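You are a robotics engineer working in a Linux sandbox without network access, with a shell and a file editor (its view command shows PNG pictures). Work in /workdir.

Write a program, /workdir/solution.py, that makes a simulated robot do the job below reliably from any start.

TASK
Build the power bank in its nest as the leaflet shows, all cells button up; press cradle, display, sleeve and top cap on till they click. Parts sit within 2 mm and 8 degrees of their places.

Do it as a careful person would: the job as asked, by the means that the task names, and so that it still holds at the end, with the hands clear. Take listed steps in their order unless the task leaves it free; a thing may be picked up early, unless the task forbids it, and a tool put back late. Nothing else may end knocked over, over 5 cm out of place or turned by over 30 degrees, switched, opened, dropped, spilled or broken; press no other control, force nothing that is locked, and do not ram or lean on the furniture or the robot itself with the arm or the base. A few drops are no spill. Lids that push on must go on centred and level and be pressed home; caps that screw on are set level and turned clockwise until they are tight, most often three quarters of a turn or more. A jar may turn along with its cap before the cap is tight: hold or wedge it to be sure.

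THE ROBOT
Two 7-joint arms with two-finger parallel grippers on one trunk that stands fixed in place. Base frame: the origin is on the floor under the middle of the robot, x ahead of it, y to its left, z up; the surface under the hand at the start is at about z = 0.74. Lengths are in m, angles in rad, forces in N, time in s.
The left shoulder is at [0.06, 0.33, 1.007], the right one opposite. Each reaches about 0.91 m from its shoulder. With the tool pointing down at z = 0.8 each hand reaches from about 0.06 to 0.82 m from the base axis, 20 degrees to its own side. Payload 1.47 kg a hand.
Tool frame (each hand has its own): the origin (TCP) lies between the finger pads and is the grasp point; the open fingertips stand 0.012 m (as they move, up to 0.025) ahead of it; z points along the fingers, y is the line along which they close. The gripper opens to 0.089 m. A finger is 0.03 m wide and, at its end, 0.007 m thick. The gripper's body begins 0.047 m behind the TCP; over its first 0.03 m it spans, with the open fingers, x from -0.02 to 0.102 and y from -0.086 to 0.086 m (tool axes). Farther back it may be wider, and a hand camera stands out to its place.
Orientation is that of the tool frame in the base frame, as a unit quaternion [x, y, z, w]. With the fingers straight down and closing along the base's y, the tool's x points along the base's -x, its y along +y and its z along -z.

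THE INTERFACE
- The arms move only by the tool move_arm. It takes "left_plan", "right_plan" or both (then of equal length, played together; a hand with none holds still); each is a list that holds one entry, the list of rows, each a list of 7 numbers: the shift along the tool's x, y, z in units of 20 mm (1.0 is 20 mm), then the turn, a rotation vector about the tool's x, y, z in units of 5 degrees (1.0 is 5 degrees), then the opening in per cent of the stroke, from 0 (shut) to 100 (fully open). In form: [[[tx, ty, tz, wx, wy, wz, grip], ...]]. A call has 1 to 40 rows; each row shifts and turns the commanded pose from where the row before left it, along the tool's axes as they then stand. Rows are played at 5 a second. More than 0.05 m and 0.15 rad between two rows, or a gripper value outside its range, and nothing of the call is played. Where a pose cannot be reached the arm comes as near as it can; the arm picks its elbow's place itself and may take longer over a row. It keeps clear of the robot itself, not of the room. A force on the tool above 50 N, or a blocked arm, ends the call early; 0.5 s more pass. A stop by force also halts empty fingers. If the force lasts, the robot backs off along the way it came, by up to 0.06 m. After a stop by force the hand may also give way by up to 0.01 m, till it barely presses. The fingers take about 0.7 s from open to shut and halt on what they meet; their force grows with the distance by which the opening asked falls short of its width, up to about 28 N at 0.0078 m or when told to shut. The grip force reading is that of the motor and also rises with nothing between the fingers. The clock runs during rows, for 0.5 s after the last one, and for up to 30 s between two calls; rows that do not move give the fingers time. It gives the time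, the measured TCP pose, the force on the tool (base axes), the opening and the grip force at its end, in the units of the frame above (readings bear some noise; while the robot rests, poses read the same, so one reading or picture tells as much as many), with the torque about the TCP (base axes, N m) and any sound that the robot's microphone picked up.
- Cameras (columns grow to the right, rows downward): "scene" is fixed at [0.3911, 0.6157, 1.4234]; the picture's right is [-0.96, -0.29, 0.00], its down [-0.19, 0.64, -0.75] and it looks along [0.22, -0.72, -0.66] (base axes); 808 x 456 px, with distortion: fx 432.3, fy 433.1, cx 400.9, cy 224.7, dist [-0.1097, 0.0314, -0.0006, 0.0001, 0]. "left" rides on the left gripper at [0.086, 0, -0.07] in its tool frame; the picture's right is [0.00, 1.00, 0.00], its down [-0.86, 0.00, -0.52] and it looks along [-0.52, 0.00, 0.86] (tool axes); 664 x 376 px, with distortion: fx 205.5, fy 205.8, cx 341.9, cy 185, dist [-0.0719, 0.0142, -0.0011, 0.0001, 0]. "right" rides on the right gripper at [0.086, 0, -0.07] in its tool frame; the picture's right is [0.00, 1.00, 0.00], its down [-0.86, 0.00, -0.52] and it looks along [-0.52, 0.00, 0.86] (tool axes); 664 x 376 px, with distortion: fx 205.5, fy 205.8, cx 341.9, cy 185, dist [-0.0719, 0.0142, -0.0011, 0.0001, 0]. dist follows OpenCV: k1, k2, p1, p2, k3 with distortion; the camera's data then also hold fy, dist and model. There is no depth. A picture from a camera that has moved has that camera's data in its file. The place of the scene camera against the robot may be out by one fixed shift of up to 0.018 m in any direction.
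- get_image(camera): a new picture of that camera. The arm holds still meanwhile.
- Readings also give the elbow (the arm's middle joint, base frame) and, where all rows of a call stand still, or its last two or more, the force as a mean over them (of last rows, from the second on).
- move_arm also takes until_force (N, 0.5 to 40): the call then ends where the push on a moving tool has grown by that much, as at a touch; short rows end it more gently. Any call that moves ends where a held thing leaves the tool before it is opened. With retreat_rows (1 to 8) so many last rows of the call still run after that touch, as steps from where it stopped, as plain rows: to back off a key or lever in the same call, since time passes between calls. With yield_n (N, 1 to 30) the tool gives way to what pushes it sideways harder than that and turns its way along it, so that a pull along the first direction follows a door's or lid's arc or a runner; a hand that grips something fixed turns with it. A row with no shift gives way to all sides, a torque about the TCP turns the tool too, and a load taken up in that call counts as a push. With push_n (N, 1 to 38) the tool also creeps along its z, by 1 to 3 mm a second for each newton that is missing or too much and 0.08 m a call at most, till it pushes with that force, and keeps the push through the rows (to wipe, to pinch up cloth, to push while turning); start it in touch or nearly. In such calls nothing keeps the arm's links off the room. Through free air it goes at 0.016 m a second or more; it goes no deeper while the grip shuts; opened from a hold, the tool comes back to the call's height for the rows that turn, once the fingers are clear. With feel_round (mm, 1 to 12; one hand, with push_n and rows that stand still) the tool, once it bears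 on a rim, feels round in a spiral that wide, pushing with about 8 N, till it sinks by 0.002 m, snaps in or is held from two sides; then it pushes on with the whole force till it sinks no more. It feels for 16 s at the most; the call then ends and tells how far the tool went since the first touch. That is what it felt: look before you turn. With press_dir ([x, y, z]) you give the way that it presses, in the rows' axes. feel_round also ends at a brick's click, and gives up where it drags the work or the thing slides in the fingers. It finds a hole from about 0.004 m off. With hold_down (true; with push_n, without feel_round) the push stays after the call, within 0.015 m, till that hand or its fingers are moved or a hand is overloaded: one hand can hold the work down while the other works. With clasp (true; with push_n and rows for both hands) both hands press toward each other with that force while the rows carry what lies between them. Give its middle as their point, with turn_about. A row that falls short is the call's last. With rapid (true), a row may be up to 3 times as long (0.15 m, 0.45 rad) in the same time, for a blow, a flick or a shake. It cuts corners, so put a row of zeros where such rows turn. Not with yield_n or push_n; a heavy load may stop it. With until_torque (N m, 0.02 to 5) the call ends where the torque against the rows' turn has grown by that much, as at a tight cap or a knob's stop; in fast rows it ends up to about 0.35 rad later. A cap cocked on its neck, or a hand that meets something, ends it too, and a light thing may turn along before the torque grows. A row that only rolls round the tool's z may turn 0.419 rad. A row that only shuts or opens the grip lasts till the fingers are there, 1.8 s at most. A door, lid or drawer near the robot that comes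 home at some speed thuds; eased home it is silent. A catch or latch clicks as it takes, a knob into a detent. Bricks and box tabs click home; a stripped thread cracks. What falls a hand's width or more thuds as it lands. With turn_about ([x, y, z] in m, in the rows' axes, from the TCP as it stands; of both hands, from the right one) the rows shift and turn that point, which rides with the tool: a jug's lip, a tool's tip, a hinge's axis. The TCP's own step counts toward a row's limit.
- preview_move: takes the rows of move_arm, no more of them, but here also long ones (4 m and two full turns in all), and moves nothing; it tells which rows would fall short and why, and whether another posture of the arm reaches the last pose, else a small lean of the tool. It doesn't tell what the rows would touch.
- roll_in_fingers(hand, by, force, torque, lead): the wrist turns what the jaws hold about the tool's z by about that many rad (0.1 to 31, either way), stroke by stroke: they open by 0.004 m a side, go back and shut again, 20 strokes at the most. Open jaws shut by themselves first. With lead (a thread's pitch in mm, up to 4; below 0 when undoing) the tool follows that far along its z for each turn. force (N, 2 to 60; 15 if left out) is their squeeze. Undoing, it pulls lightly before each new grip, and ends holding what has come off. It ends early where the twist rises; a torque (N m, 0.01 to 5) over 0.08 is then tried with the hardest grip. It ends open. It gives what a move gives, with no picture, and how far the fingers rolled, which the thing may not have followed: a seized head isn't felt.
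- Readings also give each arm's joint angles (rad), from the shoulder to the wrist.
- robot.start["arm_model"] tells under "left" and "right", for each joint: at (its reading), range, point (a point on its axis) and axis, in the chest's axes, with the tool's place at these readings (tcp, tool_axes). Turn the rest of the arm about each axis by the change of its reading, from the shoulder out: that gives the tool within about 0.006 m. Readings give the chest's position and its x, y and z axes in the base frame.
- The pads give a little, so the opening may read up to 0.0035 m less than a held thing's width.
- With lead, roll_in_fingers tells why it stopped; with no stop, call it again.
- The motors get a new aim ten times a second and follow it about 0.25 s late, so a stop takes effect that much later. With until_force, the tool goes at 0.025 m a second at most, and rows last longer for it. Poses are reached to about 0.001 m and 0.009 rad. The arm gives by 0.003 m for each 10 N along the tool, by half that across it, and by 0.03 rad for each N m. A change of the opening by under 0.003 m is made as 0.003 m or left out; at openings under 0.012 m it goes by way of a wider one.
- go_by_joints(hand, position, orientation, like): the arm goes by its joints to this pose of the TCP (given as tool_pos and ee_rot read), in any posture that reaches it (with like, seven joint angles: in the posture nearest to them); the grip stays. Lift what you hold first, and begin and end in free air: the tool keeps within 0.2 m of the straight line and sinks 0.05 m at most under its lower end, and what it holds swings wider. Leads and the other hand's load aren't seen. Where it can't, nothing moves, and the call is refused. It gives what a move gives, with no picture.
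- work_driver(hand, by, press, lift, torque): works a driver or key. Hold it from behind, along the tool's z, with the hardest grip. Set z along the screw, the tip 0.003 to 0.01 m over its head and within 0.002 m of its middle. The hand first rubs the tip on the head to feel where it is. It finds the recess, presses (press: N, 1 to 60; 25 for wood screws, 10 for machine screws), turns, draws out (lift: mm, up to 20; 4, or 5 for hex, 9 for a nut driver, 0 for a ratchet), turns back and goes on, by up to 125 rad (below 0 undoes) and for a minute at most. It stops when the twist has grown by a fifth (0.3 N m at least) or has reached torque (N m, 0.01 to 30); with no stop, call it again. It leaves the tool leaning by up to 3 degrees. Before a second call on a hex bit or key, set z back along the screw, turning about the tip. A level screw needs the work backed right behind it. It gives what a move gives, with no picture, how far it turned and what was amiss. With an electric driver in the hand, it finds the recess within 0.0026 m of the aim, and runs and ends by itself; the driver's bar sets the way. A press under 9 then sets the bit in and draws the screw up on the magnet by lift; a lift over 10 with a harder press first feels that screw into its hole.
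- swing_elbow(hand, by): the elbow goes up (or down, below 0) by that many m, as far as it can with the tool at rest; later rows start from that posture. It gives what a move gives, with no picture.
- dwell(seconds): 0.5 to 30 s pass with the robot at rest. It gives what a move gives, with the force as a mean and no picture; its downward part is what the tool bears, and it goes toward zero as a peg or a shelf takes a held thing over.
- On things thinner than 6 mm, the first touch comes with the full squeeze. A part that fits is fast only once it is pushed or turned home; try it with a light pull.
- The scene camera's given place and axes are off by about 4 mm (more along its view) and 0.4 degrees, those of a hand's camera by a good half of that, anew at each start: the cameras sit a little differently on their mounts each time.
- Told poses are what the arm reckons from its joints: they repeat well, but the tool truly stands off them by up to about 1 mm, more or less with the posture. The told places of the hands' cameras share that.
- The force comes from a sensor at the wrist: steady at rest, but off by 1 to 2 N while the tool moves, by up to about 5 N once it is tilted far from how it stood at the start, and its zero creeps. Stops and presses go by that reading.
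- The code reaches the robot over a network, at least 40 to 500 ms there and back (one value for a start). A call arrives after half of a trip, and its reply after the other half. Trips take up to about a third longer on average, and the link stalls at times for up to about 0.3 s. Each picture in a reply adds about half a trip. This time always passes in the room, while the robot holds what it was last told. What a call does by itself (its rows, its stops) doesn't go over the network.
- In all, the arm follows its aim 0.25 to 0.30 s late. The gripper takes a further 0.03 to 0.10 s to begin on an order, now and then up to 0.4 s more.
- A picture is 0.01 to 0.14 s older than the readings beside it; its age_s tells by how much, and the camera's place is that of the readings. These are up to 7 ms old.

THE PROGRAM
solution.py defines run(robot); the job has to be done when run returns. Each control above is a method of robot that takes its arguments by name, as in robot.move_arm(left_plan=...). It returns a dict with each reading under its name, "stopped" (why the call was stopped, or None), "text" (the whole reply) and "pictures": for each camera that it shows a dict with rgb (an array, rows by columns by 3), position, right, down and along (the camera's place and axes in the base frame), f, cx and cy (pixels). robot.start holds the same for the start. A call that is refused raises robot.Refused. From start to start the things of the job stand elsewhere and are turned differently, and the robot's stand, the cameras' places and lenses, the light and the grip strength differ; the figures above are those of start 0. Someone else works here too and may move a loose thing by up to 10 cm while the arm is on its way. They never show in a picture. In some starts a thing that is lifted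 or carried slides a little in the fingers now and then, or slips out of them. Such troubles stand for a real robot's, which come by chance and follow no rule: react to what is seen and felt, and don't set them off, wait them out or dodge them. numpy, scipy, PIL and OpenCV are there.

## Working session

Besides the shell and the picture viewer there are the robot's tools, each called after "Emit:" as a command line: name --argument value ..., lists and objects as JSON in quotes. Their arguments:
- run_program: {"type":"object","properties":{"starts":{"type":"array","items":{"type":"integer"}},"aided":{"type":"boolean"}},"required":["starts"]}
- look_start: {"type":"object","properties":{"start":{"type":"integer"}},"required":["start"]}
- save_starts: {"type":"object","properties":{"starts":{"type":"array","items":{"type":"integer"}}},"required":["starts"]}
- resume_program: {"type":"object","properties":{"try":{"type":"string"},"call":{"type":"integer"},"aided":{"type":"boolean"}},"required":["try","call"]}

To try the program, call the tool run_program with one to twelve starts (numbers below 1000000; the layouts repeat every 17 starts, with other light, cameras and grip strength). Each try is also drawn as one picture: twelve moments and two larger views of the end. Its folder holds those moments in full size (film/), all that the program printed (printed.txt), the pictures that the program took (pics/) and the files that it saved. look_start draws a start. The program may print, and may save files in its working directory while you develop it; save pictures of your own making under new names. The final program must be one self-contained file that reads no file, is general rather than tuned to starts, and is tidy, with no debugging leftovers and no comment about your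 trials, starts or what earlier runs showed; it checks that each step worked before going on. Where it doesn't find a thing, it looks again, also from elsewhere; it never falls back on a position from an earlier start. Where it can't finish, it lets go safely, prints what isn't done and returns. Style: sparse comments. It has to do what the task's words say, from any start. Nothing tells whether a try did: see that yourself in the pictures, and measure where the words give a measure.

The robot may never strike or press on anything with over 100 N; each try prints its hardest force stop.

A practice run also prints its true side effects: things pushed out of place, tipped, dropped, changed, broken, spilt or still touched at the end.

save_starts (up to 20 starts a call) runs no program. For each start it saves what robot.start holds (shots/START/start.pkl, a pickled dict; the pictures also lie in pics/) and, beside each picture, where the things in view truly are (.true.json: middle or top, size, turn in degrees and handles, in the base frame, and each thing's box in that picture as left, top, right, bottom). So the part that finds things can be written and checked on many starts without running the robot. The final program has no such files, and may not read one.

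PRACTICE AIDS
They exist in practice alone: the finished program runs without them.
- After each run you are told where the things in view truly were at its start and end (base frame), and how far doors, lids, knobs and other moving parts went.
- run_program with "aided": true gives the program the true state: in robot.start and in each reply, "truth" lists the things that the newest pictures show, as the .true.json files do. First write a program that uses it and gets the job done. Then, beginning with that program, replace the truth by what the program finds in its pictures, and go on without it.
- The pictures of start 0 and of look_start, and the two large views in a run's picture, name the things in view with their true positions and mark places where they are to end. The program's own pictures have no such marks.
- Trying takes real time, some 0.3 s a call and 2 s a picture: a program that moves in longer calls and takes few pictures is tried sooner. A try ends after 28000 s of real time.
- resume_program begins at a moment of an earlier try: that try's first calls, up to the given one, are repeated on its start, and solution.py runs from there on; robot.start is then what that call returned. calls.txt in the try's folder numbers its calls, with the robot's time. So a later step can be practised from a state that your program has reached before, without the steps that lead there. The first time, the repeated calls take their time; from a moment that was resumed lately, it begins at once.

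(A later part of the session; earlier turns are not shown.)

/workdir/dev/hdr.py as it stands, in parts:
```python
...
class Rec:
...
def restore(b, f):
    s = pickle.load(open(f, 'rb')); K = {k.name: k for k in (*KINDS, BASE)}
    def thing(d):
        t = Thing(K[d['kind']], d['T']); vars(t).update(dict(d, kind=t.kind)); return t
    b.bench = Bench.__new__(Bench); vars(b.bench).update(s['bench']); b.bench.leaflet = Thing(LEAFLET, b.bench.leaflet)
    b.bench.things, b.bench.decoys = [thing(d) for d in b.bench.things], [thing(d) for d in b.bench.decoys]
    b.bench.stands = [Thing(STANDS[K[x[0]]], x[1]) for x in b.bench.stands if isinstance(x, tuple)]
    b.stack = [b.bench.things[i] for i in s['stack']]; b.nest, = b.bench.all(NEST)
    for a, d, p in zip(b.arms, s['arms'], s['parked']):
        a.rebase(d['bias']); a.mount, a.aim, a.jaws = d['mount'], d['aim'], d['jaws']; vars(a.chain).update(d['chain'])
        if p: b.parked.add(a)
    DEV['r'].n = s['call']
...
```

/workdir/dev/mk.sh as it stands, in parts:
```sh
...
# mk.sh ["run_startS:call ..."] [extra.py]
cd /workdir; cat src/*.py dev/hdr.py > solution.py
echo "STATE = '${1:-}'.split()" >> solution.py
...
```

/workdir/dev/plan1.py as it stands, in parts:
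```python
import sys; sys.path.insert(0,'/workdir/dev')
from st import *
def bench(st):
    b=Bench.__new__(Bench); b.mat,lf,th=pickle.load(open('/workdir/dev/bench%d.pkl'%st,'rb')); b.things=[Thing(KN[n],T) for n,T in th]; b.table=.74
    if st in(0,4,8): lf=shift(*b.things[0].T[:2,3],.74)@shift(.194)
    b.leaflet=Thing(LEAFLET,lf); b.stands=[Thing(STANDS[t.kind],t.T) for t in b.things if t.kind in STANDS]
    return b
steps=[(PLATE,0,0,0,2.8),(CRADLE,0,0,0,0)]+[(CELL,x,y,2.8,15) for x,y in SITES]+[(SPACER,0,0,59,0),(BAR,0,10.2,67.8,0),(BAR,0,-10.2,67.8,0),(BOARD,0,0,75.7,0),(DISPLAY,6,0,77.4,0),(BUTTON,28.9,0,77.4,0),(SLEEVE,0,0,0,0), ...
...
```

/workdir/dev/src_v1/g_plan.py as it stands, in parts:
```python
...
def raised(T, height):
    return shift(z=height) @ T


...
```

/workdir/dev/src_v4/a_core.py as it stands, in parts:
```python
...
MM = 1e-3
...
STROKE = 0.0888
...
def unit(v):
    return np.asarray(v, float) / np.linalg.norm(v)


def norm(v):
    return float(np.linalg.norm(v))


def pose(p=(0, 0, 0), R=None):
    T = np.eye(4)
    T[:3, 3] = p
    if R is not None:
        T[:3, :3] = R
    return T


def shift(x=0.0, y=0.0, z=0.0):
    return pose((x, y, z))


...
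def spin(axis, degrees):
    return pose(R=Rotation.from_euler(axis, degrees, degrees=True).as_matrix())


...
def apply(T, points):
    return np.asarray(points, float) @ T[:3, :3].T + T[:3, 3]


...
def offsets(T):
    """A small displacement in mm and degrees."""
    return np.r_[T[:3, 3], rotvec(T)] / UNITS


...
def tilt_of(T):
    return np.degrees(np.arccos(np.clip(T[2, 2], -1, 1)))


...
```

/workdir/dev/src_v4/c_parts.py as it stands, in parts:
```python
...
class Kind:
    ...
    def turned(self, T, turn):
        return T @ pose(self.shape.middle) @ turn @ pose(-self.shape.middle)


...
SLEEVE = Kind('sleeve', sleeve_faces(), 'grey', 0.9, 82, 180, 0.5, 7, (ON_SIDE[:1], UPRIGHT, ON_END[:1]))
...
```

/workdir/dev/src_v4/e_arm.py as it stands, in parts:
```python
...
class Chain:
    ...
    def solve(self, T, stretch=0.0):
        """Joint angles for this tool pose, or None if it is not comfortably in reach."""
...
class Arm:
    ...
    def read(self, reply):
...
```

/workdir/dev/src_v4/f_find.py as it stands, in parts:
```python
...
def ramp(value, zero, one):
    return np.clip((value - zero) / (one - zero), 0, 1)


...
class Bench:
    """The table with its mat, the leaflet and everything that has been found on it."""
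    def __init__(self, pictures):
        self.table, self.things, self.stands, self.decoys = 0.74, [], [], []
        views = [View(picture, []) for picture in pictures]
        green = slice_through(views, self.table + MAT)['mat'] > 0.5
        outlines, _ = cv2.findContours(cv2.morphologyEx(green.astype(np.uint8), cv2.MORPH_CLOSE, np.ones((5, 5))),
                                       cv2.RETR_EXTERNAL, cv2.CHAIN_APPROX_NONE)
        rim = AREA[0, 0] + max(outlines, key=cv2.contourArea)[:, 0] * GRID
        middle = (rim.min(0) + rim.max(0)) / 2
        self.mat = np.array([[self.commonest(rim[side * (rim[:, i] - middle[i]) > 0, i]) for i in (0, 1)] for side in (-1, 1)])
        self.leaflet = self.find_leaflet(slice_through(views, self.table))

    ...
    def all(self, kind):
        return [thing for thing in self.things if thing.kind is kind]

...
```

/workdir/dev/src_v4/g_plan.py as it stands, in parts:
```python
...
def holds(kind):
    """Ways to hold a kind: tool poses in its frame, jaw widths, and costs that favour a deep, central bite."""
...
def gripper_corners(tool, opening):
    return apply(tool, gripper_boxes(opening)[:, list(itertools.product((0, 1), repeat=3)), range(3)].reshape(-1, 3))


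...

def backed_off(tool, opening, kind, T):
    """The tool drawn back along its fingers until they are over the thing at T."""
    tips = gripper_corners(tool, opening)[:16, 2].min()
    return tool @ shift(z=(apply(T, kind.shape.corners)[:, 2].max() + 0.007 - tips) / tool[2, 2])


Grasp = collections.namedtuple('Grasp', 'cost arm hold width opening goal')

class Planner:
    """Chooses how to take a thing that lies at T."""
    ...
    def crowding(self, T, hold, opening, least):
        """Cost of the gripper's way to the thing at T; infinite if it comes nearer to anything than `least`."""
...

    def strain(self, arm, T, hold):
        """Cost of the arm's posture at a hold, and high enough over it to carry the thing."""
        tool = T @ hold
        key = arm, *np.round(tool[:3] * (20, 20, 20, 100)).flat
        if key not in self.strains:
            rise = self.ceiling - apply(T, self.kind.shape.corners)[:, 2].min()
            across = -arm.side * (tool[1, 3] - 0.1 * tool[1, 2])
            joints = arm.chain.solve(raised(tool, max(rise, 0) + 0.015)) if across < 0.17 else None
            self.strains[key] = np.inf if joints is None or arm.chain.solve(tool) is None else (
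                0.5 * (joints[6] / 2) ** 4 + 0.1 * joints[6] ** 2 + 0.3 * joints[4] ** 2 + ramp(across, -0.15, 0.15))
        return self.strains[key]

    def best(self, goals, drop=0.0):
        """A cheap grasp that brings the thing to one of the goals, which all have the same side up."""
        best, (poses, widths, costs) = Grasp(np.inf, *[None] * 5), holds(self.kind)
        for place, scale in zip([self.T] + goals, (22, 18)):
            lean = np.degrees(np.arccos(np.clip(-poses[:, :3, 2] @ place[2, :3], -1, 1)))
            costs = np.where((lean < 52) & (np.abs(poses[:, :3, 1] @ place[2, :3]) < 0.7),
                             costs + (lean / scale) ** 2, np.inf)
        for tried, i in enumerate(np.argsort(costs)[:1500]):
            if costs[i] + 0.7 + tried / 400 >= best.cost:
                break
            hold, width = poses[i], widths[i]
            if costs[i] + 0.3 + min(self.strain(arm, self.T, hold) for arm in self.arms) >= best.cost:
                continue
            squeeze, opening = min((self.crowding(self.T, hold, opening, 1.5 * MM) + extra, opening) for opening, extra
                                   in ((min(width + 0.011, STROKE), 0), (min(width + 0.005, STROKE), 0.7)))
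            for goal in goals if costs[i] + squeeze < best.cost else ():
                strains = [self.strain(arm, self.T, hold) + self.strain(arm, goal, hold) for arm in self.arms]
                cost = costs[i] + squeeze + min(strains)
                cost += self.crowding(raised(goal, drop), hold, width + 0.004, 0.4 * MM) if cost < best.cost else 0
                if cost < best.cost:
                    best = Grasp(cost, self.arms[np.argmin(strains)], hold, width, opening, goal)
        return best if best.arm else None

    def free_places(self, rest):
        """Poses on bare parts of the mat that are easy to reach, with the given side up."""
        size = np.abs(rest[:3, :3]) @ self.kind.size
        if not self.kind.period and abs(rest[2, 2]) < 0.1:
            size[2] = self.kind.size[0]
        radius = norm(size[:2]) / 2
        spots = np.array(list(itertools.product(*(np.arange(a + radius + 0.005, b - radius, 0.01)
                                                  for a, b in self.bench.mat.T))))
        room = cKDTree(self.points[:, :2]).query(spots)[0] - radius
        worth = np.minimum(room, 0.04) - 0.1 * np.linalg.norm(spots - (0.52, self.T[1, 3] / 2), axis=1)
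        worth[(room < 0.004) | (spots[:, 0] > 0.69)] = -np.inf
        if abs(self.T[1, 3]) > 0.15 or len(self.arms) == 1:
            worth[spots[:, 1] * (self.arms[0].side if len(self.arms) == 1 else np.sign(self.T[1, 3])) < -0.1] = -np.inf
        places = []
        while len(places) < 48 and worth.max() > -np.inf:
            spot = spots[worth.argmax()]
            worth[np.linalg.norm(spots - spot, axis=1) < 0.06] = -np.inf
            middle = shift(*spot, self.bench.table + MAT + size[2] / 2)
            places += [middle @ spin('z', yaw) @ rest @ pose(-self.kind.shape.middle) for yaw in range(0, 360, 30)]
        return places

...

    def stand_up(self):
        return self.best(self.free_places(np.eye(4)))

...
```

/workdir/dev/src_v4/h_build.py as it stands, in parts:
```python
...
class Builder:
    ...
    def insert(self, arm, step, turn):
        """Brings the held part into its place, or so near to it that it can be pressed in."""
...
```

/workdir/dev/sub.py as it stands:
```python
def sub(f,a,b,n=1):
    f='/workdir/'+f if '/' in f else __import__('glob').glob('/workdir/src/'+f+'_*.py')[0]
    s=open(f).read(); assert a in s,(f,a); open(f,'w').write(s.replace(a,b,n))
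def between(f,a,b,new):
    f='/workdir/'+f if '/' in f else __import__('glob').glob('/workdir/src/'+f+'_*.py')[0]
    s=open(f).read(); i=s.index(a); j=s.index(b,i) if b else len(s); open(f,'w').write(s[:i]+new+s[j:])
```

View /tmp/a.png

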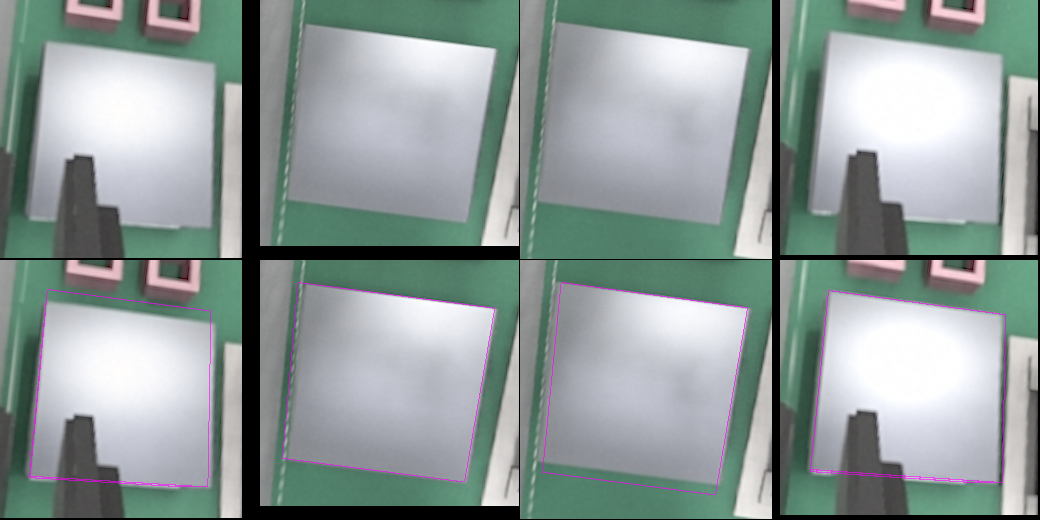

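```bash
cd /workdir; cat > /tmp/e5.py <<'E'
import sys; sys.path.insert(0,'/workdir/dev')
from sub import *
sub('g','''def backed_off(''','''def apart(*grasps):
    """How near the grippers come to each other when they share a thing, at the most."""
    a, b = (grasp.hold[:3, :3].T for grasp in grasps)
    axes = np.r_[a, b, np.cross(a[:, None], b).reshape(-1, 3)]
    axes /= np.linalg.norm(axes, axis=1, keepdims=True) + 1e-6
    a, b = (np.r_[gripper_corners(grasp.hold, grasp.width), gripper_corners(grasp.hold, grasp.opening)]
            .reshape(-1, 8, 3) @ axes.T for grasp in grasps)
    return np.maximum(a.min(1)[:, None] - b.max(1), b.min(1) - a.max(1)[:, None]).max(2).min()


def backed_off(''')
between('g','    def strain(self','    def free_places(','''    def strain(self, arm, T, hold):
        """Cost of the arm's posture at a hold, and high enough over it to carry the thing."""
        tool = T @ hold
        key = arm, *np.round(tool[:3] * (20, 20, 20, 100)).flat
        if key not in self.strains:
            rise = self.ceiling - apply(T, self.kind.shape.corners)[:, 2].min()
            across = -arm.side * (tool[1, 3] - 0.15 * tool[1, 2])
            joints = arm.chain.solve(raised(tool, max(rise, 0) + 0.015)) if across < 0.17 else None
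            failed = sum(norm(offsets(inv(other) @ tool)) < 25 for other in self.bench.failed)
            self.strains[key] = np.inf if joints is None or arm.chain.solve(tool) is None else (
                wrist_cost(joints) + 0.3 * joints[4] ** 2 + ramp(across, -0.15, 0.15) + failed ** 3)
        return self.strains[key]

    def ranked(self, *places):
        """The holds that lean little at all these places, each with its width and cost, the cheapest first."""
        poses, widths, costs = holds(self.kind)
        for place in places:
            lean = np.degrees(np.arccos(np.clip(-poses[:, :3, 2] @ place[2, :3], -1, 1)))
            costs = np.where((lean < 62) & (np.abs(poses[:, :3, 1] @ place[2, :3]) < 0.7),
                             costs + (lean / (22 if place is self.T else 18)) ** 2 + 5 * (lean > 52), np.inf)
        return [(poses[i], widths[i], costs[i]) for i in np.argsort(costs)[:1500] if costs[i] < np.inf]

    def squeeze(self, hold, width):
        """Cost of getting the open jaws round the thing where it lies, and their opening."""
        openings = min(width + 0.011, STROKE), min(width + 0.005, STROKE)
        return min((self.crowding(self.T, hold, opening, 1.5 * MM) + 0.7 * i, opening) for i, opening in enumerate(openings))

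    def best(self, goals, drop=0.0):
        """A cheap grasp that brings the thing to one of the goals, which all have the same side up."""
        best = Grasp(np.inf, *[None] * 5)
        for tried, (hold, width, cost) in enumerate(self.ranked(self.T, goals[0]) if goals else ()):
            if cost + 0.7 + tried / 400 >= best.cost:
                break
            if cost + 0.3 + min(self.strain(arm, self.T, hold) for arm in self.arms) >= best.cost:
                continue
            squeeze, opening = self.squeeze(hold, width)
            for arm, goal in itertools.product(self.arms, goals):
                total = cost + squeeze + self.strain(arm, self.T, hold)
                total += self.strain(arm, goal, hold) if total < best.cost else 0
                total += self.crowding(raised(goal, drop), hold, width + 0.004, 0.4 * MM) if total < best.cost else 0
                if total < best.cost:
                    best = Grasp(total, arm, hold, width, opening, goal)
        return [best] if best.arm else []

    def takings(self):
        """Grasps of the thing where it is, whatever becomes of it."""
        for arm in self.arms:
            if arm.load is self.thing:
                return [Grasp(0, arm, inv(arm.held), arm.width, min(arm.width + 0.006, STROKE), None)]
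        found = []
        for hold, width, cost in self.ranked(self.T):
            if len(found) < 250 and min(self.strain(arm, self.T, hold) for arm in self.arms) < np.inf:
                squeeze, opening = self.squeeze(hold, width)
                grasps = [Grasp(cost + squeeze + self.strain(arm, self.T, hold), arm, hold, width, opening, None)
                          for arm in self.arms]
                found += [grasp for grasp in grasps if grasp.cost < np.inf]
        return sorted(found, key=lambda grasp: grasp.cost)

    def meeting(self, first, second):
        """Cost and pose of the thing in the air where both hands can hold it."""
        key = first.arm, *np.round(np.r_[first.hold[:3, :3], second.hold[:3, :3]], 2).flat
        if key not in self.strains:
            line = unit(first.hold[:3, 2] - second.hold[:3, 2]) * second.arm.side
            turn = pose(R=Rotation.align_vectors([(0, 1, 0)], [line])[0].as_matrix())
            options = []
            for roll in range(0, 360, 30):
                T = shift(0.43, 0, self.ceiling) @ spin('y', roll) @ turn @ pose(-self.kind.shape.middle)
                rise = 0.03 + self.ceiling - min(gripper_corners(T @ g.hold, g.opening)[:, 2].min() for g in (first, second))
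                T, cost = raised(T, rise), 10 * rise
                for grasp, back in itertools.product((first, second), (0, 0.09)):
                    joints = grasp.arm.chain.solve(T @ grasp.hold @ shift(z=-back)) if cost < np.inf else None
                    cost += np.inf if joints is None else wrist_cost(joints) / 2 + 3 * max((T @ grasp.hold)[2, 2], 0)
                options.append((cost, T))
            self.strains[key] = min(options, key=lambda option: option[0])
        return self.strains[key]

    def relay(self, goals, drop=0.0):
        """Two grasps that bring the thing to one of the goals by passing it from hand to hand."""
        firsts, best, limit = self.takings(), [], np.inf
        for hold, width, cost in self.ranked(goals[0])[:200] if firsts and goals else ():
            for arm in self.arms if cost + firsts[0].cost + 2 < limit else ():
                extra, i = min((self.strain(arm, goal, hold)
                                + self.crowding(raised(goal, drop), hold, width + 0.004, 0.4 * MM), i)
                               for i, goal in enumerate(goals))
                second = Grasp(cost + extra, arm, hold, width, min(width + 0.011, STROKE), goals[i])
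                for first in firsts:
                    facing = -first.hold[:3, 2] @ hold[:3, 2]
                    total = first.cost + second.cost + 2 * (1 - facing)
                    if first.arm is arm or facing < -0.1 or total + 1 >= limit or (room := apart(first, second)) < MM:
                        continue
                    strain, meeting = self.meeting(first, second)
                    total += strain + 5 * ramp(room, 6 * MM, 0) ** 2
                    if total < limit:
                        best, limit = [first._replace(cost=total - second.cost, goal=meeting), second], total
        return best

''')
between('g','    def stand_up(self','','')
s=open('/workdir/src/g_plan.py').read().rstrip()+'\n'; open('/workdir/src/g_plan.py','w').write(s)
sub('g','''Grasp = collections''','''def wrist_cost(joints):
    return 0.5 * (joints[6] / 2) ** 4 + 0.1 * joints[6] ** 2


def cost_of(grasps):
    return sum(grasp.cost for grasp in grasps) if grasps else np.inf


Grasp = collections''')
sub('f',"self.table, self.things, self.stands, self.decoys = 0.74, [], [], []","self.table, self.things, self.stands, self.decoys, self.failed = 0.74, [], [], [], []")
sub('dev/hdr.py',"b.bench = Bench.__new__(Bench);","b.bench = Bench.__new__(Bench); b.bench.failed = [];")
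sub('dev/st.py',"b=Bench.__new__(Bench);","b=Bench.__new__(Bench); b.failed=[];")
sub('dev/plan1.py',"b=Bench.__new__(Bench);","b=Bench.__new__(Bench); b.failed=[];")
E
python3 /tmp/e5.py; head -12 dev/lib.py; cat > dev/plan2.py <<'E'
import sys; sys.path.insert(0,'/workdir/dev')
from plan1 import *
def show(gs,T): 
    if not gs: return 'none'
    a=gs[0]; s='%s %.1f/%d/w%d %s'%(a.arm.hand[0],a.cost,180-tilt_of(T@a.hold),a.width/MM,(a.hold[:3,3]/MM).round())
    if len(gs)>1: b=gs[1]; s+=' > %.1f/%d/w%d %s face %.1f room %.1f z%.2f'%(b.cost,180-tilt_of(b.goal@b.hold),b.width/MM,(b.hold[:3,3]/MM).round(),-a.hold[:3,2]@b.hold[:3,2],apart(a,b)/MM,a.goal[2,3])
    return s
if __name__=='__main__':
  for st in map(int,sys.argv[1:]):
    b=bench(st); N=b.things[0].T; done=[]
    for k,x,y,z,drop in steps[:-2]:
        th=[t for t in b.all(k) if t not in done][0]; th.T=N@shift(x*MM,y*MM,(z+9.8)*MM); done.append(th)
    sl,=b.all(SLEEVE); goals=[N@shift(z=.0098)@spin('z',a) for a in (0,180)]
    for flip in (0,180):
        t0=time.time(); T=SLEEVE.turned(sl.T,spin('y',flip)); g=Planner(b,arms,sl,T).relay(goals)
        print(st,show(g,T),'(%.0fs)'%(time.time()-t0),flush=True)
E
python3 dev/plan2.py 0 1 4 10 12 13
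```

```text
import glob, json, sys, time, pickle, os
os.environ.setdefault('OPENBLAS_NUM_THREADS', '1')
for _f in sorted(glob.glob('/workdir/src/*.py')): exec(compile(open(_f).read(), _f, 'exec'))
def log(*a, quiet=False):
    if not quiet or os.environ.get('V'): print(*a)
np.set_printoptions(precision=3, suppress=True, linewidth=220)
cv2.setNumThreads(1)
from rec import read
def told(p):
    U, _, Vt = np.linalg.svd(np.array([p['right'], p['down'], p['along']]).T)
    return pose(p['position'], U @ Vt)
def rundir(n, s=None): return glob.glob('/workdir/runs/%03d_%s' % (n, '*' if s is None else 'start%d' % s))[0]
0 l 11.2/0/w82 [20. 23. 41.] > 2.3/0/w46 [-16.   0.  85.] face 0.0 room 4.0 z0.89 (16s)
0 r 10.1/0/w82 [20. 23. 41.] > 2.6/0/w46 [-16.   0.  85.] face 0.0 room 4.0 z0.89 (13s)
1 r 9.0/1/w82 [-16.  23.  41.] > 3.3/0/w46 [20.  0. 85.] face 0.0 room 4.0 z0.90 (12s)
1 r 10.1/1/w82 [-16.  23.  41.] > 3.3/0/w46 [20.  0. 85.] face 0.0 room 4.0 z0.89 (13s)
4 r 9.3/0/w82 [-16.  23.  41.] > 3.6/9/w46 [21.  0. 85.] face 0.0 room 4.0 z0.89 (12s)
4 r 9.9/0/w82 [-16.  23.  41.] > 3.6/9/w46 [21.  0. 85.] face 0.0 room 4.0 z0.90 (14s)
10 r 10.0/4/w82 [-20.  23.  41.] > 2.3/0/w46 [16.  0. 85.] face 0.0 room 4.0 z0.89 (13s)
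10 l 10.0/4/w82 [16. 23. 41.] > 3.4/0/w46 [-20.   0.  85.] face 0.0 room 4.0 z0.89 (14s)
12 l 9.6/0/w82 [16. 23. 41.] > 3.4/0/w46 [-20.   0.  85.] face 0.0 room 4.0 z0.89 (13s)
12 r 10.3/0/w82 [-20.  23.  41.] > 2.3/0/w46 [16.  0. 85.] face 0.0 room 4.0 z0.89 (13s)
13 r 9.1/7/w82 [-16.  23.  41.] > 3.6/9/w46 [21.  0. 85.] face 0.0 room 4.0 z0.89 (11s)
13 r 10.4/7/w82 [16. 23. 41.] > 4.5/9/w46 [-21.   0.  85.] face 0.0 room 4.0 z0.96 (14s)
```

```bash
cd /workdir && wc -l src/*.py && cat src/g_plan.py
```

```text
  100 src/a_core.py
   85 src/b_mesh.py
  156 src/c_parts.py
  237 src/d_vision.py
  176 src/e_arm.py
  285 src/f_find.py
  243 src/g_plan.py
  502 src/h_build.py
 1784 total


# ---------------------------------------------------------------- choosing grasps

PITCHES = (0, 10, 20, 30, 45, 60, 90, 120, 135, 150, 180)
SIDES, ENDS, ALL_ROUND = np.eye(4), spin('z', 90), [spin('z', yaw) for yaw in range(0, 180, 15)]

# Where the jaws may close along y (mm): frame, half length, lowest and highest z, width, depth of a good bite, cost.
PINCHES = {
    PLATE: [(SIDES, 39, -1.8, 1, 38.4, 2.8, 0), (ENDS, 19, -1.8, 1, 79, 2.8, 3)],
    CRADLE: [(SIDES, 41, 0, 28, 42.3, 12, 0), (ENDS, 21, 0, 28, 83, 12, 4)],
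    CELL: [(frame, 0, 0, 64.2, 18.4, 12, 0) for frame in ALL_ROUND],
    SPACER: [(SIDES, 41, 0, 10.4, 42.3, 8, 0), (ENDS, 20, 0, 10.4, 83, 8, 4)],
    BAR: [(SIDES, 7, 1, 7.6, 2.1, 4.8, 0), (ENDS, 5, -2, 1.2, 78.3, 3.2, 15)],
    BOARD: [(SIDES, 38, -4, 1.7, 36.8, 5.7, 0), (shift(-0.026), 7, 4, 11.8, 22.7, 7, 9)],
    DISPLAY: [(SIDES, 12, 0, 9.5, 14, 6, 0), (ENDS, 7, 0, 9.5, 24, 6, 0.2)],
    BUTTON: [(frame, 0, 0, 10, 8.7, 6.5, 0) for frame in ALL_ROUND],
    SLEEVE: [(SIDES, 43, 0, 82, 46.8, 20, 0), (shift(z=0.041) @ spin('x', 90), 43, -23, 23, 82, 15, 4)]
            + [(shift(x) @ ENDS, 22, 0, 82, 1.8, 9, 30) for x in (-0.0429, 0.0429)],
    CAP: [(SIDES, 43, 4, 13, 46.8, 7, 0)],
}


@functools.cache
def holds(kind):
    """Ways to hold a kind: tool poses in its frame, jaw widths, and costs that favour a deep, central bite."""
    found = []
    for frame, half, low, high, width, depth, price in PINCHES[kind]:
        x, z = (a.ravel() for a in np.meshgrid(np.arange(-half, half + 0.1), np.arange(high, low - 0.2, -0.1)))
        wanted = ((np.abs(x) < 14.5) & (z > high - depth)).sum()
        for pitch in {wrap(sign * p) for p in PITCHES for sign in (-1, 1)}:
            turn = downward((0, 0, 0), 0, pitch)
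            across, along = x * turn[0, 0] + z * turn[2, 0], x * turn[0, 2] + z * turn[2, 2]
            for middle in high * turn[2, 0] + np.arange(-100, 101, 4):
                under = np.flatnonzero(np.abs(across - middle) < (14.5 if half else 12.5))
                under = under[np.argsort(along[under])]
                for bite in (1, 0.7, 0.45):
                    touched = under[:int(bite * wanted)]
                    if len(touched) == int(bite * wanted):
                        cost = (price + 8 * (1 - bite) ** 2 + (x[touched].mean() / 12) ** 2
                                + ((across[touched].mean() - middle) / 12) ** 2)
                        tip = max(along[touched[-1]], along[touched[0]] + 2.7)
                        tool = frame @ turn @ shift(middle * MM, 0, tip * MM - tip_ahead(width * MM))
                        found += [(tool @ flip, width * MM, cost) for flip in (np.eye(4), np.diag([-1, -1, 1, 1]))]
    return [np.array(column) for column in zip(*found)]


@functools.cache
def gripper_boxes(opening):
    """Lowest and highest corners of boxes round the gripper, in the tool's frame."""
    y, tip = opening / 2 / MM, tip_ahead(opening) / MM
    jaw = [(16, y, y + 7, -38, 0), (8, y + 7, y + 14.2, -48, -7.8), (16, y + 2, y + 19, -55, -38),
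           (16, y + 2, y + 31, -75, -43), (16, 13, y + 42, -80, -52)]
    boxes = [((-x, min(s * y0, s * y1), tip + z0), (x, max(s * y0, s * y1), tip + z1))
             for x, y0, y1, z0, z1 in jaw for s in (-1, 1)]
    boxes += [((-22, -50, -77), (22, 50, -47)), ((-62, -50, -290), (68, 50, -75)), ((68, -22, -110), (118, 22, -58))]
    return np.array(boxes) * MM


def gripper_corners(tool, opening):
    return apply(tool, gripper_boxes(opening)[:, list(itertools.product((0, 1), repeat=3)), range(3)].reshape(-1, 3))


def clearance(tool, opening, points):
    boxes = gripper_boxes(opening)
    points = apply(inv(tool), points)
    points = points[((points > boxes.min((0, 1)) - 0.02) & (points < boxes.max((0, 1)) + 0.02)).all(1)][:, None]
    outside = np.maximum(boxes[:, 0] - points, points - boxes[:, 1]).clip(0)
    return np.sqrt(np.einsum('ijk,ijk->ij', outside, outside).min(initial=0.02 ** 2))


def apart(*grasps):
    """How near the grippers come to each other when they share a thing, at the most."""
    a, b = (grasp.hold[:3, :3].T for grasp in grasps)
    axes = np.r_[a, b, np.cross(a[:, None], b).reshape(-1, 3)]
    axes /= np.linalg.norm(axes, axis=1, keepdims=True) + 1e-6
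    a, b = (np.r_[gripper_corners(grasp.hold, grasp.width), gripper_corners(grasp.hold, grasp.opening)]
            .reshape(-1, 8, 3) @ axes.T for grasp in grasps)
    return np.maximum(a.min(1)[:, None] - b.max(1), b.min(1) - a.max(1)[:, None]).max(2).min()


def backed_off(tool, opening, kind, T):
    """The tool drawn back along its fingers until they are over the thing at T."""
    tips = gripper_corners(tool, opening)[:16, 2].min()
    return tool @ shift(z=(apply(T, kind.shape.corners)[:, 2].max() + 0.007 - tips) / tool[2, 2])


def wrist_cost(joints):
    return 0.5 * (joints[6] / 2) ** 4 + 0.1 * joints[6] ** 2


def cost_of(grasps):
    return sum(grasp.cost for grasp in grasps) if grasps else np.inf


Grasp = collections.namedtuple('Grasp', 'cost arm hold width opening goal')


class Planner:
    """Chooses how to take a thing that lies at T."""

    def __init__(self, bench, arms, thing, T=None):
        self.bench, self.arms, self.thing, self.kind = bench, arms, thing, thing.kind
        self.T, self.ceiling, self.strains = thing.T if T is None else T, bench.ceiling(thing), {}
        others = [other for other in bench.things + [bench.leaflet] if other is not thing]
        others += [stand for stand in bench.stands if norm((stand.T - self.T)[:3, 3]) > 4 * MM]
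        self.points = np.concatenate([apply(other.T, dots(other.kind)) for other in others])

    def crowding(self, T, hold, opening, least):
        """Cost of the gripper's way to the thing at T; infinite if it comes nearer to anything than `least`."""
        tool = T @ hold
        corners, away = gripper_corners(tool, opening), backed_off(tool, opening, self.kind, T)
        floor = (corners[:, 2] - self.bench.ground(corners[:, :2], margin=0.012)).min()
        if floor < 0.4 * MM or not self.bench.has_room_for(away) or clearance(hold, opening, dots(self.kind)) < 1.2 * MM:
            return np.inf
        points, room = self.points[np.abs(self.points - tool[:3, 3] + 0.08 * tool[:3, 2]).max(1) < 0.22], np.inf
        for stage in (tool, (tool + away) / 2, away, raised(away, 0.025)):
            room = min(room, clearance(stage, opening, points))
            if room < least:
                return np.inf
        return 4 * ramp(room, 6 * least, 0) ** 2 + 2 * ramp(floor, 3 * MM, 0) ** 2

    def strain(self, arm, T, hold):
        """Cost of the arm's posture at a hold, and high enough over it to carry the thing."""
        tool = T @ hold
        key = arm, *np.round(tool[:3] * (20, 20, 20, 100)).flat
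        if key not in self.strains:
            rise = self.ceiling - apply(T, self.kind.shape.corners)[:, 2].min()
            across = -arm.side * (tool[1, 3] - 0.15 * tool[1, 2])
            joints = arm.chain.solve(raised(tool, max(rise, 0) + 0.015)) if across < 0.17 else None
            failed = sum(norm(offsets(inv(other) @ tool)) < 25 for other in self.bench.failed)
            self.strains[key] = np.inf if joints is None or arm.chain.solve(tool) is None else (
                wrist_cost(joints) + 0.3 * joints[4] ** 2 + ramp(across, -0.15, 0.15) + failed ** 3)
        return self.strains[key]

    def ranked(self, *places):
        """The holds that lean little at all these places, each with its width and cost, the cheapest first."""
        poses, widths, costs = holds(self.kind)
        for place in places:
            lean = np.degrees(np.arccos(np.clip(-poses[:, :3, 2] @ place[2, :3], -1, 1)))
            costs = np.where((lean < 62) & (np.abs(poses[:, :3, 1] @ place[2, :3]) < 0.7),
                             costs + (lean / (22 if place is self.T else 18)) ** 2 + 5 * (lean > 52), np.inf)
        return [(poses[i], widths[i], costs[i]) for i in np.argsort(costs)[:1500] if costs[i] < np.inf]

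    def squeeze(self, hold, width):
        """Cost of getting the open jaws round the thing where it lies, and their opening."""
        openings = min(width + 0.011, STROKE), min(width + 0.005, STROKE)
        return min((self.crowding(self.T, hold, opening, 1.5 * MM) + 0.7 * i, opening) for i, opening in enumerate(openings))

    def best(self, goals, drop=0.0):
        """A cheap grasp that brings the thing to one of the goals, which all have the same side up."""
        best = Grasp(np.inf, *[None] * 5)
        for tried, (hold, width, cost) in enumerate(self.ranked(self.T, goals[0]) if goals else ()):
            if cost + 0.7 + tried / 400 >= best.cost:
                break
            if cost + 0.3 + min(self.strain(arm, self.T, hold) for arm in self.arms) >= best.cost:
                continue
            squeeze, opening = self.squeeze(hold, width)
            for arm, goal in itertools.product(self.arms, goals):
                total = cost + squeeze + self.strain(arm, self.T, hold)
                total += self.strain(arm, goal, hold) if total < best.cost else 0
                total += self.crowding(raised(goal, drop), hold, width + 0.004, 0.4 * MM) if total < best.cost else 0
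                if total < best.cost:
                    best = Grasp(total, arm, hold, width, opening, goal)
        return [best] if best.arm else []

    def takings(self):
        """Grasps of the thing where it is, whatever becomes of it."""
        for arm in self.arms:
            if arm.load is self.thing:
                return [Grasp(0, arm, inv(arm.held), arm.width, min(arm.width + 0.006, STROKE), None)]
        found = []
        for hold, width, cost in self.ranked(self.T):
            if len(found) < 250 and min(self.strain(arm, self.T, hold) for arm in self.arms) < np.inf:
                squeeze, opening = self.squeeze(hold, width)
                grasps = [Grasp(cost + squeeze + self.strain(arm, self.T, hold), arm, hold, width, opening, None)
                          for arm in self.arms]
                found += [grasp for grasp in grasps if grasp.cost < np.inf]
        return sorted(found, key=lambda grasp: grasp.cost)

    def meeting(self, first, second):
        """Cost and pose of the thing in the air where both hands can hold it."""
        key = first.arm, *np.round(np.r_[first.hold[:3, :3], second.hold[:3, :3]], 2).flat
        if key not in self.strains:
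            line = unit(first.hold[:3, 2] - second.hold[:3, 2]) * second.arm.side
            turn = pose(R=Rotation.align_vectors([(0, 1, 0)], [line])[0].as_matrix())
            options = []
            for roll in range(0, 360, 30):
                T = shift(0.43, 0, self.ceiling) @ spin('y', roll) @ turn @ pose(-self.kind.shape.middle)
                rise = 0.03 + self.ceiling - min(gripper_corners(T @ g.hold, g.opening)[:, 2].min() for g in (first, second))
                T, cost = raised(T, rise), 10 * rise
                for grasp, back in itertools.product((first, second), (0, 0.09)):
                    joints = grasp.arm.chain.solve(T @ grasp.hold @ shift(z=-back)) if cost < np.inf else None
                    cost += np.inf if joints is None else wrist_cost(joints) / 2 + 3 * max((T @ grasp.hold)[2, 2], 0)
                options.append((cost, T))
            self.strains[key] = min(options, key=lambda option: option[0])
        return self.strains[key]

    def relay(self, goals, drop=0.0):
        """Two grasps that bring the thing to one of the goals by passing it from hand to hand."""
        firsts, best, limit = self.takings(), [], np.inf
        for hold, width, cost in self.ranked(goals[0])[:200] if firsts and goals else ():
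            for arm in self.arms if cost + firsts[0].cost + 2 < limit else ():
                extra, i = min((self.strain(arm, goal, hold)
                                + self.crowding(raised(goal, drop), hold, width + 0.004, 0.4 * MM), i)
                               for i, goal in enumerate(goals))
                second = Grasp(cost + extra, arm, hold, width, min(width + 0.011, STROKE), goals[i])
                for first in firsts:
                    facing = -first.hold[:3, 2] @ hold[:3, 2]
                    total = first.cost + second.cost + 2 * (1 - facing)
                    if first.arm is arm or facing < -0.1 or total + 1 >= limit or (room := apart(first, second)) < MM:
                        continue
                    strain, meeting = self.meeting(first, second)
                    total += strain + 5 * ramp(room, 6 * MM, 0) ** 2
                    if total < limit:
                        best, limit = [first._replace(cost=total - second.cost, goal=meeting), second], total
        return best

    def free_places(self, rest):
        """Poses on bare parts of the mat that are easy to reach, with the given side up."""
        size = np.abs(rest[:3, :3]) @ self.kind.size
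        if not self.kind.period and abs(rest[2, 2]) < 0.1:
            size[2] = self.kind.size[0]
        radius = norm(size[:2]) / 2
        spots = np.array(list(itertools.product(*(np.arange(a + radius + 0.005, b - radius, 0.01)
                                                  for a, b in self.bench.mat.T))))
        room = cKDTree(self.points[:, :2]).query(spots)[0] - radius
        worth = np.minimum(room, 0.04) - 0.1 * np.linalg.norm(spots - (0.52, self.T[1, 3] / 2), axis=1)
        worth[(room < 0.004) | (spots[:, 0] > 0.69)] = -np.inf
        if abs(self.T[1, 3]) > 0.15 or len(self.arms) == 1:
            worth[spots[:, 1] * (self.arms[0].side if len(self.arms) == 1 else np.sign(self.T[1, 3])) < -0.1] = -np.inf
        places = []
        while len(places) < 48 and worth.max() > -np.inf:
            spot = spots[worth.argmax()]
            worth[np.linalg.norm(spots - spot, axis=1) < 0.06] = -np.inf
            middle = shift(*spot, self.bench.table + MAT + size[2] / 2)
            places += [middle @ spin('z', yaw) @ rest @ pose(-self.kind.shape.middle) for yaw in range(0, 360, 30)]
        return places

    def free_stands(self):
        others = [other for other in self.bench.all(self.kind) if other is not self.thing]
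        return [stand.T @ spin('z', yaw) for stand in self.bench.stands for yaw in (0, 180)
                if stand.kind is STANDS.get(self.kind) and all(norm(t.middle - stand.middle) > 0.015 for t in others)]
```

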